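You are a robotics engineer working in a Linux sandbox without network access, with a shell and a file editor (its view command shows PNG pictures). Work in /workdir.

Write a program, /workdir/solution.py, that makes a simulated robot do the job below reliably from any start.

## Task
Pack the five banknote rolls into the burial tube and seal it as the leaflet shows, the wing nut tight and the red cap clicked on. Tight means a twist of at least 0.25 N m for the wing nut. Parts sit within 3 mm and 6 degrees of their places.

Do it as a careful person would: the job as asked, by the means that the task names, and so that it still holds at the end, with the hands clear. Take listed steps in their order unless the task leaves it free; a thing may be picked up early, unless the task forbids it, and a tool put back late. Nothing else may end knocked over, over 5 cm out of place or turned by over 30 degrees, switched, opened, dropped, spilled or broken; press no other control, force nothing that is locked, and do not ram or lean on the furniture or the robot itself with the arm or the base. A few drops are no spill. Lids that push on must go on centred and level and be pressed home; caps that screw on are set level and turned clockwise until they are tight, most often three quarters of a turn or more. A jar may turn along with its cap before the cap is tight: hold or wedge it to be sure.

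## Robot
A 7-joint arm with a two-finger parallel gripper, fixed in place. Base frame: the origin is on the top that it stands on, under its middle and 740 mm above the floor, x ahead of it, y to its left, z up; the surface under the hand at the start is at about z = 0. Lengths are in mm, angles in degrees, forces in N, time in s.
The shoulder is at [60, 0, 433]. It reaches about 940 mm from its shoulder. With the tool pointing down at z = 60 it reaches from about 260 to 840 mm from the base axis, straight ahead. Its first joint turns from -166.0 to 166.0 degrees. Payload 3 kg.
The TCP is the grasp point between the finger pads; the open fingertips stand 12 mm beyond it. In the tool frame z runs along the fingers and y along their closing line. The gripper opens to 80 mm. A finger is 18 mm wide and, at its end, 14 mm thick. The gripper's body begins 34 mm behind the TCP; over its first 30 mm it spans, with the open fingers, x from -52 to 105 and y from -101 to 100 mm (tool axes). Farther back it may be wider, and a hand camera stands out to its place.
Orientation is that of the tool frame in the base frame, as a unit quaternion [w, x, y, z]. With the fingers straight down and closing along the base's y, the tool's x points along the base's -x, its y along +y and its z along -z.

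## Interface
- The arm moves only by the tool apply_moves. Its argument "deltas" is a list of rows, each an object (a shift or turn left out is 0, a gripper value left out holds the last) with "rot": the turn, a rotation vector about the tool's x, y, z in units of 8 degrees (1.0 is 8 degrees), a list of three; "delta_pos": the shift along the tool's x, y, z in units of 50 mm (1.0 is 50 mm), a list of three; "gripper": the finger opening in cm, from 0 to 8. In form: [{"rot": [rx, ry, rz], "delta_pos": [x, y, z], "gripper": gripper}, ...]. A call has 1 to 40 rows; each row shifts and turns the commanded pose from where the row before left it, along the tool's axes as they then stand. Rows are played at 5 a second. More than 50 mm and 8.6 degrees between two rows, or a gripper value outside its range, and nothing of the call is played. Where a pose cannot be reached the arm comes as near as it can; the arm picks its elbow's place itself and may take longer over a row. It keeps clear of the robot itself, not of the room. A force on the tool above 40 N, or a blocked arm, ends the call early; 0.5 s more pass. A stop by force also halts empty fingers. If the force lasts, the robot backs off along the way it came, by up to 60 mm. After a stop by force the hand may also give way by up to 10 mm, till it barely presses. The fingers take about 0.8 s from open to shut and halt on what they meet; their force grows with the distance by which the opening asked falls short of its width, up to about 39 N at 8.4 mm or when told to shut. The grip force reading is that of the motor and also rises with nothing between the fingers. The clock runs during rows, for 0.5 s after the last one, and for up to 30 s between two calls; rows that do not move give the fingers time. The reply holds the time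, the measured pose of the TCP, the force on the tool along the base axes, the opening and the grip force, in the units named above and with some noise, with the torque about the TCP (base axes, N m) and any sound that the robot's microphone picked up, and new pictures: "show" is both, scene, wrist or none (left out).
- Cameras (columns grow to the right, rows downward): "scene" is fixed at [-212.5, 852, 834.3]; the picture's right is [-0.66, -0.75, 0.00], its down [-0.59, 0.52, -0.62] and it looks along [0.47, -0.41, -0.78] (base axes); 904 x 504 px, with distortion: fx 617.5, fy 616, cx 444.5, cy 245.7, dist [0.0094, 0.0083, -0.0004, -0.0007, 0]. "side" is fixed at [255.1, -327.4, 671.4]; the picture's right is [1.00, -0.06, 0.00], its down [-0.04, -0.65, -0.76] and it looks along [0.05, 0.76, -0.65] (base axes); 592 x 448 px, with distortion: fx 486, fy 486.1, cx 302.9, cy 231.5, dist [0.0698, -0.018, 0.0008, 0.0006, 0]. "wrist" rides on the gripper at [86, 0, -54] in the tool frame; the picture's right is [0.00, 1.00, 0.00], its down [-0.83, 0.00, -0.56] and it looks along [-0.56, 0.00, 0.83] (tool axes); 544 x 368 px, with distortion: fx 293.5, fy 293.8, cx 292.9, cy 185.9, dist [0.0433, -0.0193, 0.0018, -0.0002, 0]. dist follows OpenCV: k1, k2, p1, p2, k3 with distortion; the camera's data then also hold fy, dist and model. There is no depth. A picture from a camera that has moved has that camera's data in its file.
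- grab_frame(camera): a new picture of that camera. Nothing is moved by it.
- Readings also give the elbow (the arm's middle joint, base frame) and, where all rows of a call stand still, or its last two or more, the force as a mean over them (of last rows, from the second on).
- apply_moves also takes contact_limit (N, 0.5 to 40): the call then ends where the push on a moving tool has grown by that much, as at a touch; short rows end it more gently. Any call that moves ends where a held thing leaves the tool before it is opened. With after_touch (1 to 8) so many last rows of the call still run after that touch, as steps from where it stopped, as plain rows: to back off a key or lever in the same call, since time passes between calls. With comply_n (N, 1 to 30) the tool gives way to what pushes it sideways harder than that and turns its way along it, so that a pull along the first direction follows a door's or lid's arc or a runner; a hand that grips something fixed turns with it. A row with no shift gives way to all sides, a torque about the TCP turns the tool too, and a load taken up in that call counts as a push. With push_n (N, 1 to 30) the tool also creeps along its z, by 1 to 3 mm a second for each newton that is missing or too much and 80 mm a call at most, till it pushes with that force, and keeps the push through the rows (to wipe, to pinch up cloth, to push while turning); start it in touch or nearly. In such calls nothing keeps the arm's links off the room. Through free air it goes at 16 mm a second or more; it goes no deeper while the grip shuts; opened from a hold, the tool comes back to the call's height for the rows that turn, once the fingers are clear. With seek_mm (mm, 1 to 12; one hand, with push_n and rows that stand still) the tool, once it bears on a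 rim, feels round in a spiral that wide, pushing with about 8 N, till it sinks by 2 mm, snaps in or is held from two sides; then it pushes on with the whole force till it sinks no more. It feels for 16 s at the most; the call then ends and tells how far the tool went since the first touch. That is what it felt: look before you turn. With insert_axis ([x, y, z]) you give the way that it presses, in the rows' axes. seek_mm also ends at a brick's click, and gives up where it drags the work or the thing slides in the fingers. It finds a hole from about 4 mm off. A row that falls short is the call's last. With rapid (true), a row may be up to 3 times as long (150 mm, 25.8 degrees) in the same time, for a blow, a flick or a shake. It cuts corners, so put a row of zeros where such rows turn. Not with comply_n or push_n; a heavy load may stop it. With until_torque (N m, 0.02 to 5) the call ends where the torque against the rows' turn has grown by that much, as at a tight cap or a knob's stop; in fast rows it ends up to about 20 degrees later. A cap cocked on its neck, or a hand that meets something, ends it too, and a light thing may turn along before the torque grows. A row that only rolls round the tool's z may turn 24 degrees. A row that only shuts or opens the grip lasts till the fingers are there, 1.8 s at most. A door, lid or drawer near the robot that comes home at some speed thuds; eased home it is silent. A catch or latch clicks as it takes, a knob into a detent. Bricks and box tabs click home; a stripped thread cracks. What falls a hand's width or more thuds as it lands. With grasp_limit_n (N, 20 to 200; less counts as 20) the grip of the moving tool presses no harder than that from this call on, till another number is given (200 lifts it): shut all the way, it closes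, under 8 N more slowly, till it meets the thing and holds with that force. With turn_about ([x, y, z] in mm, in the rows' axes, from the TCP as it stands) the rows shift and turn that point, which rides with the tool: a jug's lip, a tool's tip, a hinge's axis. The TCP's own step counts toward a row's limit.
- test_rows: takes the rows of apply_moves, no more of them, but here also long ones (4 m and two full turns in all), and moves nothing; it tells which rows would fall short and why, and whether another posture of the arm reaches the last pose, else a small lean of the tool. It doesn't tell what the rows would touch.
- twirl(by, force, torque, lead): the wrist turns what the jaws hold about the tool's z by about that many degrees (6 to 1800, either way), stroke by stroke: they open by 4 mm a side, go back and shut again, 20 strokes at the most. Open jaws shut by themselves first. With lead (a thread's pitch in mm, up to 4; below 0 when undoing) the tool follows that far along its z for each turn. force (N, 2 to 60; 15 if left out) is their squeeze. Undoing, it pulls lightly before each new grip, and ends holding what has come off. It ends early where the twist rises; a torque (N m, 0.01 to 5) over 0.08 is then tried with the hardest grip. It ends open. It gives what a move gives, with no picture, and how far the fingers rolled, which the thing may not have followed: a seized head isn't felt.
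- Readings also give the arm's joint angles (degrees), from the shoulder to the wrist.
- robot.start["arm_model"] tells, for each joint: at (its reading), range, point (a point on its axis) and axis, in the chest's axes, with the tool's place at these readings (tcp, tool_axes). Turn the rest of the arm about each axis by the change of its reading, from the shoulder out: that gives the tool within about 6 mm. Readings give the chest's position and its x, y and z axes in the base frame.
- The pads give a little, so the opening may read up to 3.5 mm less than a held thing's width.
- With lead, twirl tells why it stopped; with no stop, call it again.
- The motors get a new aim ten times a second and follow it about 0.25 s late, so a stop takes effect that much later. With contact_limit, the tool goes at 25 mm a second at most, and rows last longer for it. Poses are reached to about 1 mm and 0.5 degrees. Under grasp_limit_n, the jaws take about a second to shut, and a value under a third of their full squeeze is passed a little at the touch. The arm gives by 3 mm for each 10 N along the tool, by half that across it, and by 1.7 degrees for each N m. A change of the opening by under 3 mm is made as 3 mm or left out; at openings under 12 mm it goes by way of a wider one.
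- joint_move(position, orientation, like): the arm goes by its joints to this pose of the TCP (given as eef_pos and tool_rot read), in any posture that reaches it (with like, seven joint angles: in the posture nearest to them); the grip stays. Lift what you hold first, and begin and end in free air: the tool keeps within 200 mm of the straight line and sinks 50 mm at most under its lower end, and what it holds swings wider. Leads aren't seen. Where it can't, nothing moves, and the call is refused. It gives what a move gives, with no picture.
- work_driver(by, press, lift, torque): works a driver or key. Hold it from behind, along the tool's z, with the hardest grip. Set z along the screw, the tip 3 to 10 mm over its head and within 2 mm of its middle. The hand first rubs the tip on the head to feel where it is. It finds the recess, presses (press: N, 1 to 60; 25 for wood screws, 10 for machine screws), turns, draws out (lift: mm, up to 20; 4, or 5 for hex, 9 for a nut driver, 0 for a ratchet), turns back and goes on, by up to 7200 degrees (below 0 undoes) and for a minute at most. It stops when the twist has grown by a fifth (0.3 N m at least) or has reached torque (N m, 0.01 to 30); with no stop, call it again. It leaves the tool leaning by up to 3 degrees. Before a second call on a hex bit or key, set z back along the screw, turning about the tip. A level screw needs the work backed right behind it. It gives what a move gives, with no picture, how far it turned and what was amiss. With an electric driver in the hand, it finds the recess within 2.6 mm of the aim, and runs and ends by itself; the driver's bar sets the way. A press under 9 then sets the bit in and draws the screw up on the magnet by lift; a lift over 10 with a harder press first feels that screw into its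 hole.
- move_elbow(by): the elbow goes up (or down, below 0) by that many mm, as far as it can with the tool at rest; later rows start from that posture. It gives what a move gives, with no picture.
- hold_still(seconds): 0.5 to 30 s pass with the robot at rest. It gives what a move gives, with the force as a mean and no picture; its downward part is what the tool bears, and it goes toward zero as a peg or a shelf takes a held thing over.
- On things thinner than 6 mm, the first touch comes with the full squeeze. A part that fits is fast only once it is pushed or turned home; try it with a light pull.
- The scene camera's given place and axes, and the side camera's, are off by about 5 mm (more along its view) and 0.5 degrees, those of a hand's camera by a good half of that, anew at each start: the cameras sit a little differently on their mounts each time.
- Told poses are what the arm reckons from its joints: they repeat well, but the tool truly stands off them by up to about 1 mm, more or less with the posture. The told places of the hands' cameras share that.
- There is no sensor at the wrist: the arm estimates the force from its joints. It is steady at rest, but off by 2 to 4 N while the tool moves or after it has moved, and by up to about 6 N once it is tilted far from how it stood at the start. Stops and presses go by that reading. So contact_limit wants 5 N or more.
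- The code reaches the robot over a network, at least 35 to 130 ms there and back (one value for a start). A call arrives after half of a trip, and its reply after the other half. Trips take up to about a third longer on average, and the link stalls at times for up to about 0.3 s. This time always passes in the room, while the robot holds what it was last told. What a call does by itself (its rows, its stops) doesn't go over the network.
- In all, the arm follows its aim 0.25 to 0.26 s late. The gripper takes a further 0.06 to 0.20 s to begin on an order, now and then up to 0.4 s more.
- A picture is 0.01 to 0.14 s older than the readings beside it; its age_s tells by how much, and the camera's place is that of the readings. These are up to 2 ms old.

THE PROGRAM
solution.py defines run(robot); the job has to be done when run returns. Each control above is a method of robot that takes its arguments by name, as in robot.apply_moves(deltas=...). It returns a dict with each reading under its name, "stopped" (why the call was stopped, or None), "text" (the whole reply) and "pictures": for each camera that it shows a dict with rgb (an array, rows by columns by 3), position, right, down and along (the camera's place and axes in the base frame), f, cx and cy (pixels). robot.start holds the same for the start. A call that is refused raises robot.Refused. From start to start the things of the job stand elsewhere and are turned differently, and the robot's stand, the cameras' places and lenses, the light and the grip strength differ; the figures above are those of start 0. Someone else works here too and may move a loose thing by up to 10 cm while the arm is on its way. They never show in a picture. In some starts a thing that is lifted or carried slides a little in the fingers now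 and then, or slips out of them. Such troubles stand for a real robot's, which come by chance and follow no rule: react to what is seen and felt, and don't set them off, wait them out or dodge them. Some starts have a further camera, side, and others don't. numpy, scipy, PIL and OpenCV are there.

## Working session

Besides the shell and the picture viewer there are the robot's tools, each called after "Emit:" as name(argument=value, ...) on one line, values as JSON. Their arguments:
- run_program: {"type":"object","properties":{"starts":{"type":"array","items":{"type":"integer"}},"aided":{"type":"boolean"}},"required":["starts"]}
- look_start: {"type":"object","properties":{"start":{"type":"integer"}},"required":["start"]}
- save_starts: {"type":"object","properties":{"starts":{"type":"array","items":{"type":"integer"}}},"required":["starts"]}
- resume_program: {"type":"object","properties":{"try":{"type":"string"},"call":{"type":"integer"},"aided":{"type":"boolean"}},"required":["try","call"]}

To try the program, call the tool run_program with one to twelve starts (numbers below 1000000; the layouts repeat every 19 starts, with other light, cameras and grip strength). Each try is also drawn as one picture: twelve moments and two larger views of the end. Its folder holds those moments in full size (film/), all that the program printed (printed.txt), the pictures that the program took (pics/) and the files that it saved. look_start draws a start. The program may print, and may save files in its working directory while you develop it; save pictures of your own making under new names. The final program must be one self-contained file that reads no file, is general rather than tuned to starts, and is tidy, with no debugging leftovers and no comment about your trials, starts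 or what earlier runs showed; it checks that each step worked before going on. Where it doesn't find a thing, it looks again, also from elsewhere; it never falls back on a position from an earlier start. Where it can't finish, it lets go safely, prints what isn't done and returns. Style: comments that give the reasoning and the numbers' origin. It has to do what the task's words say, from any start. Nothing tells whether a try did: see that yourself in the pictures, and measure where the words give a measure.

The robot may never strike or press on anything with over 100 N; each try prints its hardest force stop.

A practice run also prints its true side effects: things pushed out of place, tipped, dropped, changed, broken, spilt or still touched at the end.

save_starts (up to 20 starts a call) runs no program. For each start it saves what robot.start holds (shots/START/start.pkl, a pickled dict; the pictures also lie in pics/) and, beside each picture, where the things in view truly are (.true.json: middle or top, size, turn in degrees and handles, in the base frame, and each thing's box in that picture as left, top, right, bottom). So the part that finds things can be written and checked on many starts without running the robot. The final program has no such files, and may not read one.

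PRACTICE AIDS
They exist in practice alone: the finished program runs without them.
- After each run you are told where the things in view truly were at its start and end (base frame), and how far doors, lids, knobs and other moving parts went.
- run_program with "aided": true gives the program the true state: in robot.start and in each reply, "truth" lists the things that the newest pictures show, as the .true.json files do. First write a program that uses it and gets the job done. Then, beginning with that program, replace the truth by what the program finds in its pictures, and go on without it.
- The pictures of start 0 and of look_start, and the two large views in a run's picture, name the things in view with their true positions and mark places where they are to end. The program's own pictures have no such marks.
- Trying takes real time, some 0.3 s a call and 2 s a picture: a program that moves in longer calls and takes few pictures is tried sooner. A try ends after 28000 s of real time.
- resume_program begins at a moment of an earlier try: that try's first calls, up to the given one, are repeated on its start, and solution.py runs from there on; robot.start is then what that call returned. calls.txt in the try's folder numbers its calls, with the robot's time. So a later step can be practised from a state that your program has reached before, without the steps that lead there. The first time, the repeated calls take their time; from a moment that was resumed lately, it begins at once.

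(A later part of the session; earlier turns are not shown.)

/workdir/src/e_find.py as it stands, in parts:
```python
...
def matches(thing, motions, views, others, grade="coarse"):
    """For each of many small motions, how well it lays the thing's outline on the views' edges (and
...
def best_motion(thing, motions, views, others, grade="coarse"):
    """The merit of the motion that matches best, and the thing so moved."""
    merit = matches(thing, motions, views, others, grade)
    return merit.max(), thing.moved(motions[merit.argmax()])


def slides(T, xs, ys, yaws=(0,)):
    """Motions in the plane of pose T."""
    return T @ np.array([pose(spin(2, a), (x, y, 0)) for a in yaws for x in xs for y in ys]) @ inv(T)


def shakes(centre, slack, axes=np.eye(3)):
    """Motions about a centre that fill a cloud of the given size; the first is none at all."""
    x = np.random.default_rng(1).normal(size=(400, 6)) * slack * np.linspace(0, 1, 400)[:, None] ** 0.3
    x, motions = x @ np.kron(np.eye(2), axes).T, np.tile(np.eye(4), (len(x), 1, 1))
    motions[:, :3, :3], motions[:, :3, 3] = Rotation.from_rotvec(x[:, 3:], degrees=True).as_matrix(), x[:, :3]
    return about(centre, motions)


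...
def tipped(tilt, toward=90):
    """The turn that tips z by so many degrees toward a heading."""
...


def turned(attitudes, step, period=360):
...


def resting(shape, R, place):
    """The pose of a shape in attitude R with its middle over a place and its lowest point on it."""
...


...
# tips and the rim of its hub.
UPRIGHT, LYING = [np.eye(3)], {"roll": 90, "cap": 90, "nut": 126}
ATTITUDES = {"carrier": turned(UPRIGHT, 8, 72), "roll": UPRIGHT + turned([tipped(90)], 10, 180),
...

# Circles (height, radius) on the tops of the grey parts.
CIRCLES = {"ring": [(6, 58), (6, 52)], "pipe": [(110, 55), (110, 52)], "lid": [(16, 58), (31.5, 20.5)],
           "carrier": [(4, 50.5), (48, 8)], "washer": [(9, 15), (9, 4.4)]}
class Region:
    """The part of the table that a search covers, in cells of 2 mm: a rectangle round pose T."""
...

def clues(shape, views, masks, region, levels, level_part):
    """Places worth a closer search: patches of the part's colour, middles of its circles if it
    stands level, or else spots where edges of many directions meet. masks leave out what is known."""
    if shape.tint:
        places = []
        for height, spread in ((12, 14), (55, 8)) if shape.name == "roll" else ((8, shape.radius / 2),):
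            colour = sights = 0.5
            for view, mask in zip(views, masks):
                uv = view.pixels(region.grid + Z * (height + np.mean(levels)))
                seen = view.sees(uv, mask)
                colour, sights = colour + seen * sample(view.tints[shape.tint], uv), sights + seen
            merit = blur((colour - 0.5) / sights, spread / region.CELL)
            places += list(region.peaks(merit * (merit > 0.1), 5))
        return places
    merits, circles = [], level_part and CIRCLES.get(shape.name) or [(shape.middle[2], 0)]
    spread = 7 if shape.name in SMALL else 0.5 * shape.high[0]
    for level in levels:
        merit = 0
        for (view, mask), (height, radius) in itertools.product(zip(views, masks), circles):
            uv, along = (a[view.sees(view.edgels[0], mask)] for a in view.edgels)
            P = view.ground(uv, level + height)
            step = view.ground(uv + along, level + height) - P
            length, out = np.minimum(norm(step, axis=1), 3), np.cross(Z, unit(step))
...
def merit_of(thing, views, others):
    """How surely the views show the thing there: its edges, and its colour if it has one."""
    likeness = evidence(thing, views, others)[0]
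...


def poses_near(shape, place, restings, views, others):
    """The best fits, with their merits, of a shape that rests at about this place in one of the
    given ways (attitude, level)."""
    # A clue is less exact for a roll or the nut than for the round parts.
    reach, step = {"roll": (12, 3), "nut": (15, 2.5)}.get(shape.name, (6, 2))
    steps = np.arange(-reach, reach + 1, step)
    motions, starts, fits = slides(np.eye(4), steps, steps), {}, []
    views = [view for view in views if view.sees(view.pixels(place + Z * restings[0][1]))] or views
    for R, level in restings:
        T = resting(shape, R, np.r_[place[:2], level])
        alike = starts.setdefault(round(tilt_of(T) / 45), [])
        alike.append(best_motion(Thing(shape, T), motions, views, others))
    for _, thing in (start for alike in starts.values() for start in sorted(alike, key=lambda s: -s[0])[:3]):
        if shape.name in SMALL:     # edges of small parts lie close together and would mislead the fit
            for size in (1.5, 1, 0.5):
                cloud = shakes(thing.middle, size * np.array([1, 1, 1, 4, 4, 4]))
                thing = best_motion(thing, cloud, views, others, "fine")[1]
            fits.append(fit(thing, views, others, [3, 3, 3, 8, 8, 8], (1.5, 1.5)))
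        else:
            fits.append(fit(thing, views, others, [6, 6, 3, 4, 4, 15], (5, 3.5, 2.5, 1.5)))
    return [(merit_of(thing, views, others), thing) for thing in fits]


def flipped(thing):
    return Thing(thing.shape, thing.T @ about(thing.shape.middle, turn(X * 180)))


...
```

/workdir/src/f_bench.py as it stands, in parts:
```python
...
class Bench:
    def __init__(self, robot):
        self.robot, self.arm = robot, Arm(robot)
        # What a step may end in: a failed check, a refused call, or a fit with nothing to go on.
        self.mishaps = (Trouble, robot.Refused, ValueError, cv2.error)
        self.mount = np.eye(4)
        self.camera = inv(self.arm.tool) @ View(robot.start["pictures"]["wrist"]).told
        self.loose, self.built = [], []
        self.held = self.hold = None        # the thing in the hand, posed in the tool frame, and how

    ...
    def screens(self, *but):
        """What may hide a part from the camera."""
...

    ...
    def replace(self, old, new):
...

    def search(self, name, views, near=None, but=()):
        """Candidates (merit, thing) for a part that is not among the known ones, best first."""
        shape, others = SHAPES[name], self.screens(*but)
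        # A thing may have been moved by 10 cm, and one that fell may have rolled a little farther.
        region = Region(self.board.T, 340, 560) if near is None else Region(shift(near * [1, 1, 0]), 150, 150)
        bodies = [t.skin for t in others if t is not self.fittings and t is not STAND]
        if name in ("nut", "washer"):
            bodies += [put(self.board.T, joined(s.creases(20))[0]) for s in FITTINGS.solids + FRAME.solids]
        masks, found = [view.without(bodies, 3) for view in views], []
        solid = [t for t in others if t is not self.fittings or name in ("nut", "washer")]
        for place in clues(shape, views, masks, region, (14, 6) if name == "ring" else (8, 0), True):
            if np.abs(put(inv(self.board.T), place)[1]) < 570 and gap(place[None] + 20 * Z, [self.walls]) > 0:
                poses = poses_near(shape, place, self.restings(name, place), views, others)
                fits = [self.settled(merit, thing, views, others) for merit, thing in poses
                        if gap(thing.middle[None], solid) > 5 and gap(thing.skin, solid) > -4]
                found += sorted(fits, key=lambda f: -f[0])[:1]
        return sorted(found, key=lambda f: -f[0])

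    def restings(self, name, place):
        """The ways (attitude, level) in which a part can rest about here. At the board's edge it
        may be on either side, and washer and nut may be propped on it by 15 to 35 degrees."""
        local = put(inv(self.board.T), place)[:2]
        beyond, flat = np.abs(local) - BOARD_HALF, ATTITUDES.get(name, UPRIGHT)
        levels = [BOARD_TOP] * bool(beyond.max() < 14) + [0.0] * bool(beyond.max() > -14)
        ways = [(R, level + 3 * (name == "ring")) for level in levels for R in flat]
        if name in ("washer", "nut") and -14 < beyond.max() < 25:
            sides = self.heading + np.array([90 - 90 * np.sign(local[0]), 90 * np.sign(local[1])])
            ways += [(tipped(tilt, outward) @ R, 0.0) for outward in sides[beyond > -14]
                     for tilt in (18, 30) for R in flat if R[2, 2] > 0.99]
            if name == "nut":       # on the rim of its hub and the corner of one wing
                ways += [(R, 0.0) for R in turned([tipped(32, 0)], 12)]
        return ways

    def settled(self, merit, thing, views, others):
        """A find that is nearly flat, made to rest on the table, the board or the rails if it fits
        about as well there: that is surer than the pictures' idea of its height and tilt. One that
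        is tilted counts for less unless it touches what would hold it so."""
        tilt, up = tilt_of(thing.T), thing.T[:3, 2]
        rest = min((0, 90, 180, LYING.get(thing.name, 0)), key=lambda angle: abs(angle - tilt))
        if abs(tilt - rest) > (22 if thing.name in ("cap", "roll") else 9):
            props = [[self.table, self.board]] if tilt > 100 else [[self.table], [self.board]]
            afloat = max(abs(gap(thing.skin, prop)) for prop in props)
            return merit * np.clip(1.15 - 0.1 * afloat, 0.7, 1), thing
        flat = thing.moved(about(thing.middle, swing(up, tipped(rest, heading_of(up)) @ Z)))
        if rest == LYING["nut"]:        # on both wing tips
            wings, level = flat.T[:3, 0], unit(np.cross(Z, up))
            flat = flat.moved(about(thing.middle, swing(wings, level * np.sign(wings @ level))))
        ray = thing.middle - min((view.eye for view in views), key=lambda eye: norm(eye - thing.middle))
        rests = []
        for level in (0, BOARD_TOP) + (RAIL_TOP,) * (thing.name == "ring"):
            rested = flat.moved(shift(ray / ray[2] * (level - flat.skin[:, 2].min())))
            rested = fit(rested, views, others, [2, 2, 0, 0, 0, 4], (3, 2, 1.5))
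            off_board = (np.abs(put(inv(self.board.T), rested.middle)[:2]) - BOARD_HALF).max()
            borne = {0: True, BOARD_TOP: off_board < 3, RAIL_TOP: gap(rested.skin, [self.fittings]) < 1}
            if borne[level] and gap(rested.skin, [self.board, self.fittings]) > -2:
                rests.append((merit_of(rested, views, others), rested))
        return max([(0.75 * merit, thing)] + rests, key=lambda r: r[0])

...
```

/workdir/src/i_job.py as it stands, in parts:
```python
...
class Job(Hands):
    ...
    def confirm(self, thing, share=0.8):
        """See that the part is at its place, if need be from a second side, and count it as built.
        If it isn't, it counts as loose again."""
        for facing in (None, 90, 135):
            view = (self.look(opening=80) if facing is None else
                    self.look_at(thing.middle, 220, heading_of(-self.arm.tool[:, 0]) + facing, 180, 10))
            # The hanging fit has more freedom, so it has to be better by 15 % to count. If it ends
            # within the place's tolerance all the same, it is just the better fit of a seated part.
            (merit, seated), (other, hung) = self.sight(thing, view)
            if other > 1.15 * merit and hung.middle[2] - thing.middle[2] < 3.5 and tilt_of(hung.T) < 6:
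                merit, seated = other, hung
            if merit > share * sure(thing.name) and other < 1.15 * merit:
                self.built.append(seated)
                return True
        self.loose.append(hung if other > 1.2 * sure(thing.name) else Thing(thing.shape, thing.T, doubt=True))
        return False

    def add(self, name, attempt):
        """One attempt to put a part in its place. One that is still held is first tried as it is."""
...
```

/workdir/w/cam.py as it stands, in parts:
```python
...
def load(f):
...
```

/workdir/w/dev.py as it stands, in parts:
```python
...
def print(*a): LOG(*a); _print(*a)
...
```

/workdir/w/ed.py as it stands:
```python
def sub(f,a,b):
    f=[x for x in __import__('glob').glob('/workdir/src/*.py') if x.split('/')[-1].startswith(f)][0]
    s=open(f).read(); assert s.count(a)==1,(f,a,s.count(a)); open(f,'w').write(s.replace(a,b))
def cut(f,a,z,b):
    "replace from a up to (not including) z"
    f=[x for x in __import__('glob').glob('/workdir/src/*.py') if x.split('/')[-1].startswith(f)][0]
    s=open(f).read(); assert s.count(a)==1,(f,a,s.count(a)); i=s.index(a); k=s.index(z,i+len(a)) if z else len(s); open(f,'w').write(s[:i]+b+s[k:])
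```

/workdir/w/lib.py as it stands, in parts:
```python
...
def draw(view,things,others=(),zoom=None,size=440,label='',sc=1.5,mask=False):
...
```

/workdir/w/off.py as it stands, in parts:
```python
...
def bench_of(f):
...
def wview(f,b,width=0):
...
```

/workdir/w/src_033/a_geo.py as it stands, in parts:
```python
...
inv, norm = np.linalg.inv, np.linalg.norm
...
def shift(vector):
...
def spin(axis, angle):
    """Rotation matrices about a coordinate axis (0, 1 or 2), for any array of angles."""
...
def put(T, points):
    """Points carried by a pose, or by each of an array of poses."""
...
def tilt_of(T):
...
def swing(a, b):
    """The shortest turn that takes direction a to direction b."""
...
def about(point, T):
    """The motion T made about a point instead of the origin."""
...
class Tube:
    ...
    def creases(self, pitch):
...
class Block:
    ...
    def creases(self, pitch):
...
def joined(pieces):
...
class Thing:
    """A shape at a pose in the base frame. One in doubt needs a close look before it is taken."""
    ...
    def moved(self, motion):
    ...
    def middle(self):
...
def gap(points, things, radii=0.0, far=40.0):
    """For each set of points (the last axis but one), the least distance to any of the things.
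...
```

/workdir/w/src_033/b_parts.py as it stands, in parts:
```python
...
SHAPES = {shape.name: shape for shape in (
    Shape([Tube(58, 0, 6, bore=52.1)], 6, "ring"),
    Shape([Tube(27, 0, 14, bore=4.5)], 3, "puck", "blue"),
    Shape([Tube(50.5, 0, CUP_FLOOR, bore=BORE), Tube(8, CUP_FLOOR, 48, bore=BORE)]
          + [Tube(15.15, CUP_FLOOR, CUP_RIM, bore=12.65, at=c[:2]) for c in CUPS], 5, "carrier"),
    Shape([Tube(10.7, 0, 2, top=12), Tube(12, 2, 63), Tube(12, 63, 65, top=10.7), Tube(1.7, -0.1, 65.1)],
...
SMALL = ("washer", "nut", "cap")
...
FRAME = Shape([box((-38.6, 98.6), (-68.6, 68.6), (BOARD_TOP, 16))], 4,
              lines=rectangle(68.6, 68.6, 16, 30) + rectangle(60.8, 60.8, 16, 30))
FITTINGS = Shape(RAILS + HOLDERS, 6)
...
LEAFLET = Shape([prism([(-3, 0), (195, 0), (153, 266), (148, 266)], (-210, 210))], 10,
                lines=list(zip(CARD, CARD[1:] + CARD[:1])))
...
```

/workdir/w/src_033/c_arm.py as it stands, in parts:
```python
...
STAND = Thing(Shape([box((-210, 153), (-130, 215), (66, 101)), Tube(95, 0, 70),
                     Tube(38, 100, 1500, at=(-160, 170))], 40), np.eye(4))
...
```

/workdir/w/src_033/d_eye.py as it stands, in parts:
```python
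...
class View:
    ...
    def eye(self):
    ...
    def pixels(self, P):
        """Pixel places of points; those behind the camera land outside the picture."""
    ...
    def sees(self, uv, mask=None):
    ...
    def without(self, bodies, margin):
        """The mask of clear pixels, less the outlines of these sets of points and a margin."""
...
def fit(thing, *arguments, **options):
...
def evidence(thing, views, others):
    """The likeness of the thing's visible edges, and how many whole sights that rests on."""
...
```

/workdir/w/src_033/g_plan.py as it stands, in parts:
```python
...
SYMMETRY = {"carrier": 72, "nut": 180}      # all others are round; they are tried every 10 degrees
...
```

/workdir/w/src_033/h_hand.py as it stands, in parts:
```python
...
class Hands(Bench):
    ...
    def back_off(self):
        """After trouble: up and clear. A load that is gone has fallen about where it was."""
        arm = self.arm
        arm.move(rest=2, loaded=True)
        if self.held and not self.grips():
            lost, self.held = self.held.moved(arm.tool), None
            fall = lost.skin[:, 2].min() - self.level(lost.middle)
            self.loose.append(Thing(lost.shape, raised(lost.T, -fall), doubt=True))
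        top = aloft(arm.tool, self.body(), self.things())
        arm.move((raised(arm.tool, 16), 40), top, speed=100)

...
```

```bash
cd /workdir/w && cat > e7.py <<'EOF'
from ed import *
cut('e_find','def poses_near(','def flipped(','''def poses_near(shape, place, restings, views, others, fallen):
    """The best fits, with their merits, of a shape that rests at about this place in one of the
    given ways (attitude, level)."""
    # A clue is less exact for a roll or the nut than for the round parts, and least for a fallen one.
    reach, step = {"roll": (12, 3), "nut": (15, 2.5)}.get(shape.name, (6, 2))
    if fallen:
        reach, step = (15, 2.5) if shape.name in SMALL else (36, 4)
    steps = np.arange(-reach, reach + 1, step)
    motions, starts, fits = slides(np.eye(4), steps, steps), {}, []
    views = [view for view in views if view.sees(view.pixels(place + Z * restings[0][1]))] or views
    for R, level in restings:
        T = resting(shape, R, np.r_[place[:2], level])
        alike = starts.setdefault(round(tilt_of(T) / 45), [])
        alike.append(best_motion(Thing(shape, T), motions, views, others))
    for _, thing in (start for alike in starts.values() for start in sorted(alike, key=lambda s: -s[0])[:3]):
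        if shape.name in SMALL:     # edges of small parts lie close together and would mislead the fit
            for size in (1.5, 1, 0.5):
                cloud = shakes(thing.middle, size * np.array([1, 1, 1, 4, 4, 4]))
                thing = best_motion(thing, cloud, views, others, "fine")[1]
            fits.append(fit(thing, views, others, [3, 3, 3, 8, 8, 8], (1.5, 1.5)))
        else:
            for size in (5, 4, 2.5, 1.5) if fallen else ():
                thing = best_motion(thing, shakes(thing.middle, size), views, others)[1]
            fits.append(fit(thing, views, others, [6, 6, 3, 4, 4, 15], (5, 3.5, 2.5, 1.5)))
    return [(merit_of(thing, views, others), thing) for thing in fits]


''')
cut('f_bench','    def search(self','    def restings(','''    def search(self, name, views, near=None, but=(), fallen=False):
        """Candidates (merit, thing) for a part that is not among the known ones, best first. A
        fallen one may lean on other things or lie on its side, which makes for a longer search."""
        shape, others = SHAPES[name], self.screens(*but)
        # A thing may have been moved by 10 cm, and one that fell may have rolled a little farther.
        region = Region(self.board.T, 340, 560) if near is None else Region(shift(near * [1, 1, 0]), 150, 150)
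        bodies = [t.skin for t in others if t is not self.fittings and t is not STAND]
        if fallen or name in ("nut", "washer"):
            bodies += [put(self.board.T, joined(s.creases(20))[0]) for s in FITTINGS.solids + FRAME.solids]
        masks, found = [view.without(bodies, 3) for view in views], []
        solid = [t for t in others if t is not self.fittings or name in ("nut", "washer")]
        for place in clues(shape, views, masks, region, (14, 6) if name == "ring" else (8, 0), not fallen):
            if np.abs(put(inv(self.board.T), place)[1]) < 570 and gap(place[None] + 20 * Z, [self.walls]) > 0:
                ways = [(R, self.level(place) + 4) for R in tumbles(name)] if fallen else self.restings(name, place)
                poses = poses_near(shape, place, ways, views, others, fallen)
                fits = [self.settled(merit, thing, views, others) for merit, thing in poses
                        if gap(thing.middle[None], solid) > 5 and gap(thing.skin, solid) > -4]
                found += sorted(fits, key=lambda f: -f[0])[:1]
        return sorted(found, key=lambda f: -f[0])

''')
sub('e_find','''# Circles (height''','''
def tumbles(name):
    """The attitudes that a fall may leave a part in: propped on something, or on its side."""
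    leaning = turned([tipped(8)], 90) + turned([tipped(18)], 45) + turned([tipped(30)], 30)
    if name in SYMMETRY:
        return [R @ spin(2, yaw) for R in leaning for yaw in range(0, SYMMETRY[name], 18)]
    return leaning + turned([tipped(tilt) for tilt in ((90, 75, 60) if name == "roll" else (90,))], 12)


# Circles (height''')
EOF
python3 e7.py && cat > t48.py <<'EOF'
from off import *
from multiprocessing import Pool
def one(c):
    b=bench_of(c['state']); old=b.loose[-1]; V=[wview(f,b) for f in c['files'][:2]]; out=f"{c['s']} {c['n']} {c['name']} t{c['tilt']:.0f}"
    for fallen in (False,True):
        t=time.time(); F=b.search(c['name'],V[:1],old.middle,[old],fallen)
        out+=' | '+(f"{F[0][0]:.2f} raw {merit_of(F[0][1],V[:1],b.screens(old)):.2f} e{(F[0][1].middle-c['true']).round()} t{tilt_of(F[0][1].T):.0f}" if F else 'none')+f" {time.time()-t:.0f}s"
    return out
C=[c for c in pickle.load(open('cases.pkl','rb')) if 2<c['tilt']<100 and c['name']!='roll']
with Pool(2) as p:
    for o in p.imap(one,C): print(o)
EOF
OMP_NUM_THREADS=1 python3 t48.py
```

```text
201 214 pipe t90 | 0.12 raw 0.12 e[-180.  487.    8.] t0 0s | 0.18 raw 0.23 e[-198.  461.   18.] t32 3s
202 223 pipe t5 | 0.35 raw 0.35 e[  6.  -9. -13.] t0 0s | 0.48 raw 0.64 e[-0. -0. -1.] t5 3s
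202 258 lid t5 | 0.44 raw 0.44 e[-1. -3. -4.] t0 0s | 0.45 raw 0.45 e[-1. -3. -4.] t0 1s
202 275 lid t9 | 0.34 raw 0.45 e[-0. -1. -1.] t8 0s | 0.35 raw 0.46 e[-0. -1.  0.] t8 2s
203 27 ring t16 | 0.31 raw 0.43 e[ 1.  0. -2.] t14 0s | 0.43 raw 0.58 e[-22. -47.  37.] t96 2s
203 110 carrier t16 | 0.10 raw 0.13 e[ 25.   4. -14.] t5 1s | 0.40 raw 0.57 e[ 0.  0. -1.] t16 1s
204 27 ring t6 | 0.38 raw 0.38 e[-0.  1. -6.] t0 0s | 0.40 raw 0.40 e[-0.  1. -6.] t0 4s
204 492 pipe t5 | 0.41 raw 0.41 e[ 2. -3. -5.] t0 0s | 0.49 raw 0.66 e[ 0.  1. -1.] t5 4s
205 27 ring t4 | 0.30 raw 0.30 e[ 4.  5. -4.] t0 0s | 0.36 raw 0.48 e[-32. -77.  43.] t93 3s
205 63 puck t14 | 0.42 raw 0.60 e[ 1.  0. -0.] t13 0s | 0.42 raw 0.60 e[1. 0. 0.] t13 1s
206 27 ring t6 | 0.41 raw 0.41 e[ 0.  0. -6.] t0 0s | 0.43 raw 0.43 e[-0.  0. -6.] t0 2s
208 207 pipe t34 | 0.15 raw 0.15 e[ 43.  12. -29.] t0 0s | 0.23 raw 0.23 e[-48. 109.  -6.] t109 2s
209 166 carrier t16 | 0.34 raw 0.34 e[  0.   3. -13.] t0 1s | 0.36 raw 0.51 e[-0.  0.  1.] t15 1s
210 248 pipe t90 | 0.10 raw 0.10 e[-5. 90.  0.] t0 0s | 0.24 raw 0.24 e[234. 188.   0.] t90 2s
```

```bash
cd /workdir/w && cat > e8.py <<'EOF'
from ed import *
cut('f_bench','    def search(self','    def restings(','''    def search(self, name, views, near=None, but=()):
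        """Candidates (merit, thing) for a part that is not among the known ones, best first."""
        # A thing may have been moved by 10 cm, and one that fell may have rolled a little farther.
        region = Region(self.board.T, 340, 760) if near is None else Region(shift(near * [1, 1, 0]), 150, 150)
        found = [candidate for fallen in {False, name in self.fallen}
                 for candidate in self.candidates(SHAPES[name], views, region, self.screens(*but), fallen)]
        return sorted(found, key=lambda f: -f[0])

    def candidates(self, shape, views, region, others, fallen):
        """The best fit at each clue to a part that rests in an ordinary way, or as a fall left it."""
        grey = shape.name in ("nut", "washer")       # the fittings could pass for these
        bodies = [t.skin for t in others if t is not self.fittings and t is not STAND]
        if grey or fallen:
            bodies += [put(self.board.T, joined(s.creases(20))[0]) for s in FITTINGS.solids + FRAME.solids]
        if fallen and shape.tint:       # its colour gives it away even on top of other things
            bodies = [t.skin for t in others if t.shape in (shape, LEAFLET)]
        masks = [view.without(bodies, 3) for view in views]
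        solid = [t for t in others if t is not self.fittings or grey]
        for place in clues(shape, views, masks, region, (14, 6) if shape.name == "ring" else (8, 0), fallen):
            # Only a fall takes a part more than 22 cm past the board's end, where other things lie.
            astray = abs(put(inv(self.board.T), place)[1]) > 570 and shape.name not in self.fallen
            if not astray and gap(place[None] + 20 * Z, [self.walls]) > 0:
                ways = ([(R, self.level(place) + 4) for R in tumbles(shape.name)] if fallen
                        else self.restings(shape.name, place))
                fits = [self.settled(merit, thing, views, others)
                        for merit, thing in poses_near(shape, place, ways, views, others, fallen)
                        if gap(thing.middle[None], solid) > 5 and gap(thing.skin, solid) > -4]
                yield from sorted(fits, key=lambda f: -f[0])[:1]

''')
sub('e_find','region, levels, level_part):','region, levels, fallen):')
sub('e_find','merits, circles = [], level_part and CIRCLES.get(shape.name) or [(shape.middle[2], 0)]','merits, circles = [], not fallen and CIRCLES.get(shape.name) or [(shape.middle[2], 0)]')
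cut('f_bench','''        if abs(tilt - rest) > (22''','''        flat = thing.moved(about(thing.middle, swing(up, tipped''','''        fallen = thing.name in self.fallen
        props = [self.table, self.board] + ([self.frame] + others if fallen else [])
        afloat = sorted(abs(gap(thing.skin, [prop])) for prop in props)[0 if tilt > 100 else 1]
        propped = merit * np.clip(1.15 - 0.1 * afloat, 0.7, 1)
        if abs(tilt - rest) > (22 if thing.name in ("cap", "roll") else 9):
            return propped, thing
''')
sub('f_bench','return max([(0.75 * merit, thing)] + rests, key=lambda r: r[0])','return max([(max(0.75 * merit, 0.92 * propped * fallen), thing)] + rests, key=lambda r: r[0])')
sub('f_bench','''        self.loose, self.built = [], []
''','''        self.loose, self.built, self.fallen = [], [], set()     # the last by name
''')
cut('e_find','''    return leaning + turned([tipped(tilt)''','\n\n\n# Circles','''    sides = (90, 75, 60) if name == "roll" else (90,) * (name in LYING)
    return leaning + turned([tipped(tilt) for tilt in sides], 12)''')
sub('e_find','{"roll": 90, "cap": 90, "nut": 126}','{"puck": 90, "roll": 90, "pipe": 90, "washer": 90, "nut": 126, "cap": 90}')
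sub('h_hand','''            fall = lost.skin''','''            self.fallen.add(lost.name)
            fall = lost.skin''')
sub('i_job','''        self.loose.append(hung if other''','''        self.fallen.add(thing.name)
        self.loose.append(hung if other''')
EOF
python3 e8.py && cat > t49.py <<'EOF'
from off import *
from multiprocessing import Pool
def show(b,c,F,V,old): return '; '.join(f"{m:.2f} raw {merit_of(t,V,b.screens(old)):.2f} e{(t.middle-c['true']).round()} t{tilt_of(t.T):.0f}" for m,t in F[:2])
def one(c):
    b=bench_of(c['state']); old=b.loose[-1]; V=[wview(f,b) for f in c['files'][:7]]; out=f"{c['s']} {c['n']} {c['name']} t{c['tilt']:.0f}"; b.fallen.add(c['name']); t=time.time()
    if np.abs((old.middle-c['true'])[:2]).max()<140: V=V[:1]; F=b.search(c['name'],V,old.middle,[old])
    else: V=[v for v in V if v.eye[2]>340] or V[:1]; F=b.search(c['name'],V,None,[old]); out+=f' sweep{len(V)}'
    return out+' | '+show(b,c,F,V,old)+f" {time.time()-t:.0f}s"
C=[c for c in pickle.load(open('cases.pkl','rb')) if len(sys.argv)<2 or c['name'] in sys.argv or str(c['s']) in sys.argv]
with Pool(2) as p:
    for o in p.imap(one,C): print(o.replace('. ',' ').replace('  ',' ').replace('  ',' '))
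EOF
OMP_NUM_THREADS=1 python3 t49.py
```

```text
200 206 pipe t0 | 0.63 raw 0.63 e[0 1 0.] t0; 0.63 raw 0.63 e[0 1 0.] t0 5s
200 239 lid t0 | 0.53 raw 0.53 e[-1 0 -0.] t0; 0.52 raw 0.52 e[-1 0 -0.] t0 2s
200 257 lid t157 | 0.05 raw 0.05 e[27 82 -8.] t0 2s
201 214 pipe t90 sweep7 | 0.15 raw 0.14 e[-222 332 5.] t96; 0.13 raw 0.13 e[-258 972 8.] t90 14s
202 223 pipe t5 | 0.59 raw 0.64 e[-0 -0 -1.] t5; 0.58 raw 0.63 e[-0 -0 -1.] t5 3s
202 258 lid t5 | 0.51 raw 0.55 e[-1 -1 -2.] t5; 0.49 raw 0.54 e[-1 -1 -2.] t4 1s
202 275 lid t9 | 0.43 raw 0.46 e[-0 -1 0.] t8; 0.42 raw 0.45 e[-0 -1 -1.] t8 1s
202 392 washer t0 sweep1 | 0.58 raw 0.58 e[-25 61 -0.] t0; 0.56 raw 0.56 e[-25 61 -0.] t0 3s
202 421 washer t180 | 0.57 raw 0.57 e[-1 1 -0.] t0; 0.56 raw 0.56 e[-1 1 -0.] t0 1s
202 460 nut t0 | 0.38 raw 0.38 e[-0 0 -0.] t0; 0.38 raw 0.38 e[ 0 0 -0.] t0 12s
202 477 nut t0 | 0.47 raw 0.47 e[-1 0 -0.] t0; 0.47 raw 0.47 e[-1 0 -0.] t0 2s
203 27 ring t16 | 0.44 raw 0.44 e[ 1 0 -1.] t15; 0.44 raw 0.44 e[ 1 0 -1.] t15 1s
203 110 carrier t16 | 0.57 raw 0.57 e[ 0 0 -1.] t16; 0.12 raw 0.13 e[ 25 4 -14.] t5 2s
204 27 ring t6 | 0.40 raw 0.40 e[-0 1 -6.] t0; 0.40 raw 0.40 e[-0 1 -6.] t0 2s
204 63 puck t0 | 0.57 raw 0.57 e[0 0 0.] t0; 0.23 raw 0.23 e[-4 1 -8.] t0 1s
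204 103 carrier t0 | 0.63 raw 0.63 e[-0 -0 0.] t0; 0.63 raw 0.63 e[ 0 -0 0.] t0 4s
204 137 roll t90 sweep1 | 0.36 raw 0.40 e[-8 4 12.] t99; 0.01 raw 0.01 e[-33 6 25.] t3 2s
204 169 roll t0 | 0.49 raw 0.49 e[-0 0 -0.] t0; 0.47 raw 0.47 e[-0 0 -0.] t0 4s
204 203 roll t90 sweep1 | 0s
204 237 roll t90 sweep1 | 0.55 raw 0.59 e[316 -67 13.] t101; 0.50 raw 0.54 e[317 -66 13.] t82 7s
204 492 pipe t5 | 0.60 raw 0.66 e[ 0 1 -1.] t5; 0.60 raw 0.65 e[ 0 0 -1.] t5 4s
204 526 lid t0 | 0.54 raw 0.54 e[-0 0 -0.] t0; 0.52 raw 0.52 e[-0 0 -0.] t0 2s
204 567 washer t0 | 0.60 raw 0.60 e[-1 0 -0.] t0; 0.60 raw 0.60 e[-1 0 -0.] t0 1s
205 27 ring t4 | 0.30 raw 0.30 e[ 4 5 -4.] t0; 0.28 raw 0.28 e[ -7 -15 20.] t38 2s
205 63 puck t14 | 0.60 raw 0.60 e[ 1 0 -0.] t13; 0.57 raw 0.60 e[1 0 0.] t13 1s
205 99 carrier t0 | 0.51 raw 0.51 e[ 0 -1 0.] t0; 0.51 raw 0.51 e[ 0 -1 0.] t0 4s
205 152 roll t0 | 0.49 raw 0.49 e[-0 -1 -0.] t0; 0.49 raw 0.49 e[-0 -1 -0.] t0 5s
205 257 roll t90 sweep5 | 0s
206 27 ring t6 | 0.44 raw 0.48 e[ 0 -0 -1.] t4; 0.44 raw 0.48 e[-0 -0 -1.] t4 1s
206 61 puck t0 | 0.54 raw 0.54 e[1 0 0.] t0; 0.53 raw 0.53 e[1 0 0.] t0 1s
206 130 carrier t0 | 0.58 raw 0.58 e[1 1 0.] t0; 0.58 raw 0.58 e[1 1 0.] t0 3s
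206 241 roll t90 sweep1 | 0s
207 268 pipe t0 sweep7 | 0.64 raw 0.64 e[ 0 -1 0.] t0; 0.64 raw 0.64 e[ 0 -1 0.] t0 16s
207 315 lid t156 | 0.13 raw 0.17 e[-70 -85 4.] t17; 0.13 raw 0.13 e[-35 100 -8.] t0 2s
208 207 pipe t34 | 0.23 raw 0.23 e[-48 109 -6.] t109; 0.16 raw 0.17 e[ 78 192 -26.] t99 3s
209 25 ring t0 | 0.36 raw 0.36 e[-0 0 0.] t0; 0.36 raw 0.36 e[-1 0 0.] t0 2s
209 131 puck t0 | 0.59 raw 0.59 e[ 0 -1 0.] t0; 0.58 raw 0.58 e[ 0 -0 0.] t0 1s
209 166 carrier t16 | 0.51 raw 0.51 e[-0 0 1.] t15; 0.34 raw 0.34 e[ 0 3 -13.] t0 2s
209 255 roll t0 | 0.55 raw 0.55 e[ 0 -0 -0.] t0; 0.55 raw 0.55 e[ 0 -0 -0.] t0 3s
209 328 roll t0 | 0s
209 388 roll t0 sweep1 | 0.48 raw 0.48 e[-1 -0 -0.] t0; 0.48 raw 0.48 e[-1 -0 -0.] t0 7s
209 511 pipe t0 | 0.65 raw 0.65 e[0 1 0.] t0; 0.65 raw 0.65 e[0 1 0.] t0 3s
209 546 lid t159 | 0.11 raw 0.12 e[-39 100 6.] t17; 0.10 raw 0.14 e[-77 183 37.] t9 2s
210 248 pipe t90 sweep7 | 0.14 raw 0.17 e[ 32 -15 -1.] t96; 0.12 raw 0.14 e[ 31 -17 2.] t94 13s
211 222 pipe t0 | 0.62 raw 0.62 e[ 0 -0 0.] t0; 0.62 raw 0.62 e[ 0 -0 0.] t0 2s
211 256 lid t0 sweep1 | 0.27 raw 0.27 e[120 -22 -0.] t0; 0.27 raw 0.27 e[120 -22 -0.] t0 2s
211 273 lid t180 | 0.31 raw 0.31 e[-1 -3 -0.] t0; 0.22 raw 0.22 e[10 13 -0.] t0 1s
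```

```bash
cd /workdir/w && cat > t50.py <<'EOF'
from off import *
ims=[]
for c in pickle.load(open('cases.pkl','rb')):
  if c['name']=='pipe' and c['tilt']==90:
    b=bench_of(c['state']); old=b.loose[-1]; V=[wview(f,b) for f in c['files'][1:6]]; b.fallen.add('pipe'); O=b.screens(old); S=SHAPES['pipe']; p=np.array(c['true'])*[1,1,0]
    F=poses_near(S,p,[(R,b.level(p)) for R in turned([tipped(90)],6,180)],V,O,False); m,t=max(F,key=lambda f:f[0]); print(m,t.middle-c['true'],evidence(t,V,O),matches(t,np.eye(4)[None],V,O))
    F=poses_near(S,p,[(R,b.level(p)+4) for R in tumbles('pipe')],V,O,True); print([(round(m,2),(x.middle-c['true']).round(),round(tilt_of(x.T))) for m,x in F])
    bodies=[x.skin for x in O if x is not b.fittings and x is not STAND]+[put(b.board.T, joined(s.creases(20))[0]) for s in FITTINGS.solids + FRAME.solids]
    print([(q-p)[:2].round() for q in clues(S,V,[v.without(bodies,3) for v in V],Region(b.board.T,340,760),(8,0),True)])
    ims+=[draw(v,[t],O,sc=.8) for v in V if evidence(t,[v],O)[1]>.3][:3]
mos(ims,'m.png',3,gain=False)
EOF
python3 t50.py
```

```text
0.2730830097172358 [-0.83  1.23  0.11] (np.float64(0.2730830097172358), np.float64(0.07407407407407407)) [0.04]
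[(np.float64(0.16), array([ 3., 27., 19.]), 33), (np.float64(0.15), array([ 8., 27., 14.]), 25), (np.float64(0.07), array([-10.,  18.,  11.]), 26), (np.float64(0.23), array([-30.,  41.,  22.]), 32), (np.float64(0.24), array([-29.,  39.,  19.]), 31), (np.float64(0.13), array([-14.,  24.,  27.]), 30), (np.float64(0.2), array([-9.,  3., -1.]), 96), (np.float64(0.19), array([-11.,   2.,  -1.]), 86), (np.float64(0.16), array([ 4., 21.,  3.]), 88)]
[array([-42., 935.]), array([-264.,  933.]), array([-42., 291.]), array([-262.,  295.]), array([-312.,  525.]), array([-450.,  556.])]
0.7007517100815672 [-0.32  0.23 -0.09] (np.float64(0.6944112697223538), np.float64(1.7989411225805076)) [1.18]
[(np.float64(0.16), array([-18.,  15.,  14.]), 16), (np.float64(0.13), array([-4., 12.,  8.]), 12), (np.float64(0.17), array([16.,  3., 14.]), 28), (np.float64(0.17), array([16.,  3., 14.]), 29), (np.float64(0.18), array([14.,  1., 10.]), 22), (np.float64(0.18), array([ 8., -1., 15.]), 27), (np.float64(0.7), array([-0.,  0., -0.]), 90), (np.float64(0.7), array([-0.,  0., -0.]), 90), (np.float64(0.7), array([-0.,  0., -0.]), 90)]
[array([433., 320.]), array([-38., 384.]), array([ 20., -59.]), array([271., 477.]), array([-97., 432.]), array([ 61., 313.])]
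```

View /workdir/w/m.png

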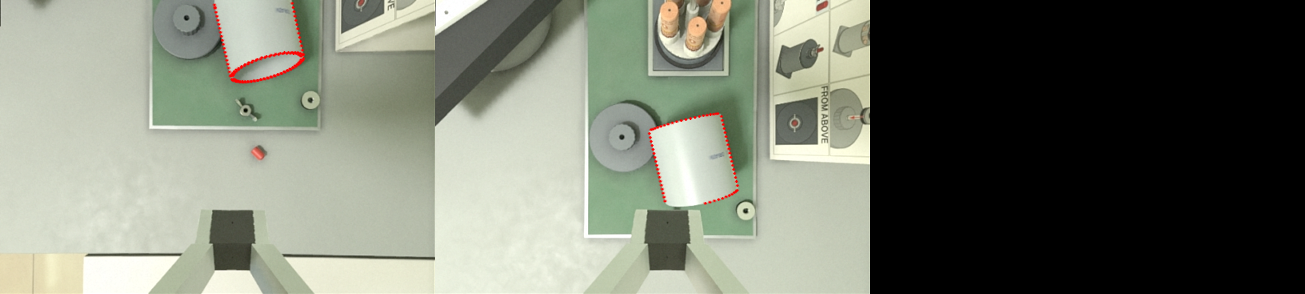

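```bash
cd /workdir && md5sum solution.py w/final_033.py && diff -rq src w/src_033; sed -n '/^def tumbles/,/^class Region/p' src/e_find.py
```

```text
545d2d12c410a6cc58272a6bd1b3d73b  solution.py
545d2d12c410a6cc58272a6bd1b3d73b  w/final_033.py
Files src/e_find.py and w/src_033/e_find.py differ
Files src/f_bench.py and w/src_033/f_bench.py differ
Files src/h_hand.py and w/src_033/h_hand.py differ
Files src/i_job.py and w/src_033/i_job.py differ
def tumbles(name):
    """The attitudes that a fall may leave a part in: propped on something, or on its side."""
    leaning = turned([tipped(8)], 90) + turned([tipped(18)], 45) + turned([tipped(30)], 30)
    if name in SYMMETRY:
        return [R @ spin(2, yaw) for R in leaning for yaw in range(0, SYMMETRY[name], 18)]
    sides = (90, 75, 60) if name == "roll" else (90,) * (name in LYING)
    return leaning + turned([tipped(tilt) for tilt in sides], 12)


# Circles (height, radius) on the tops of the grey parts.
CIRCLES = {"ring": [(6, 58), (6, 52)], "pipe": [(110, 55), (110, 52)], "lid": [(16, 58), (31.5, 20.5)],
           "carrier": [(4, 50.5), (48, 8)], "washer": [(9, 15), (9, 4.4)]}


class Region:
```

```bash
cd /workdir; md5sum solution.py w/final_033.py; wc -l src/*.py; diff -rq src w/src_033; ls; ls w | head -150
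```

```text
545d2d12c410a6cc58272a6bd1b3d73b  solution.py
545d2d12c410a6cc58272a6bd1b3d73b  w/final_033.py
   306 src/a_geo.py
    60 src/b_parts.py
   302 src/c_arm.py
   214 src/d_eye.py
   309 src/e_find.py
   240 src/f_bench.py
   206 src/g_plan.py
   193 src/h_hand.py
   438 src/i_job.py
  2268 total
Files src/e_find.py and w/src_033/e_find.py differ
Files src/f_bench.py and w/src_033/f_bench.py differ
Files src/h_hand.py and w/src_033/h_hand.py differ
Files src/i_job.py and w/src_033/i_job.py differ
pics
runs
shots
solution.py
src
start0
w
base.py
build.py
cam.py
cases.pkl
cases.py
d1.py
d2.py
d3.py
dev.py
drop.py
drops.py
e1.py
e2.py
e3.py
e4.py
e5.py
e6.py
e7.py
e8.py
ed.py
emb.py
final_026.py
final_033.py
kin.py
l0.png
l1.png
l2.png
l3.png
lib.py
lint.py
m.png
m2.png
meas.py
mock.py
mos.py
o1.txt
o2.txt
odd.pkl
off.py
p1.py
pm.py
po.py
pr.py
r1.py
sc0.png
sc12.png
sc16.png
sc4.png
sc8.png
src_017
src_019
src_023
src_024
src_026
src_033
state.py
strokes.py
t1.py
t10.py
t11.py
t12.py
t13.py
t14.py
t15.py
t16.py
t17.py
t18.py
t19.py
t2.py
t20.py
t21.py
t22.py
t23.py
t24.py
t25.py
t26.py
t27.py
t28.py
t29.py
t3.py
t30.py
t31.py
t32.py
t33.py
t34.py
t35.py
t36.py
t37.py
t38.py
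t39.py
t4.py
t40.py
t41.py
t42.py
t43.py
t44.py
t45.py
t46.py
t47.py
t48.py
t49.py
t5.py
t50.py
t6.py
t7.py
t8.py
t9.py
tr.py
yaw.py
```

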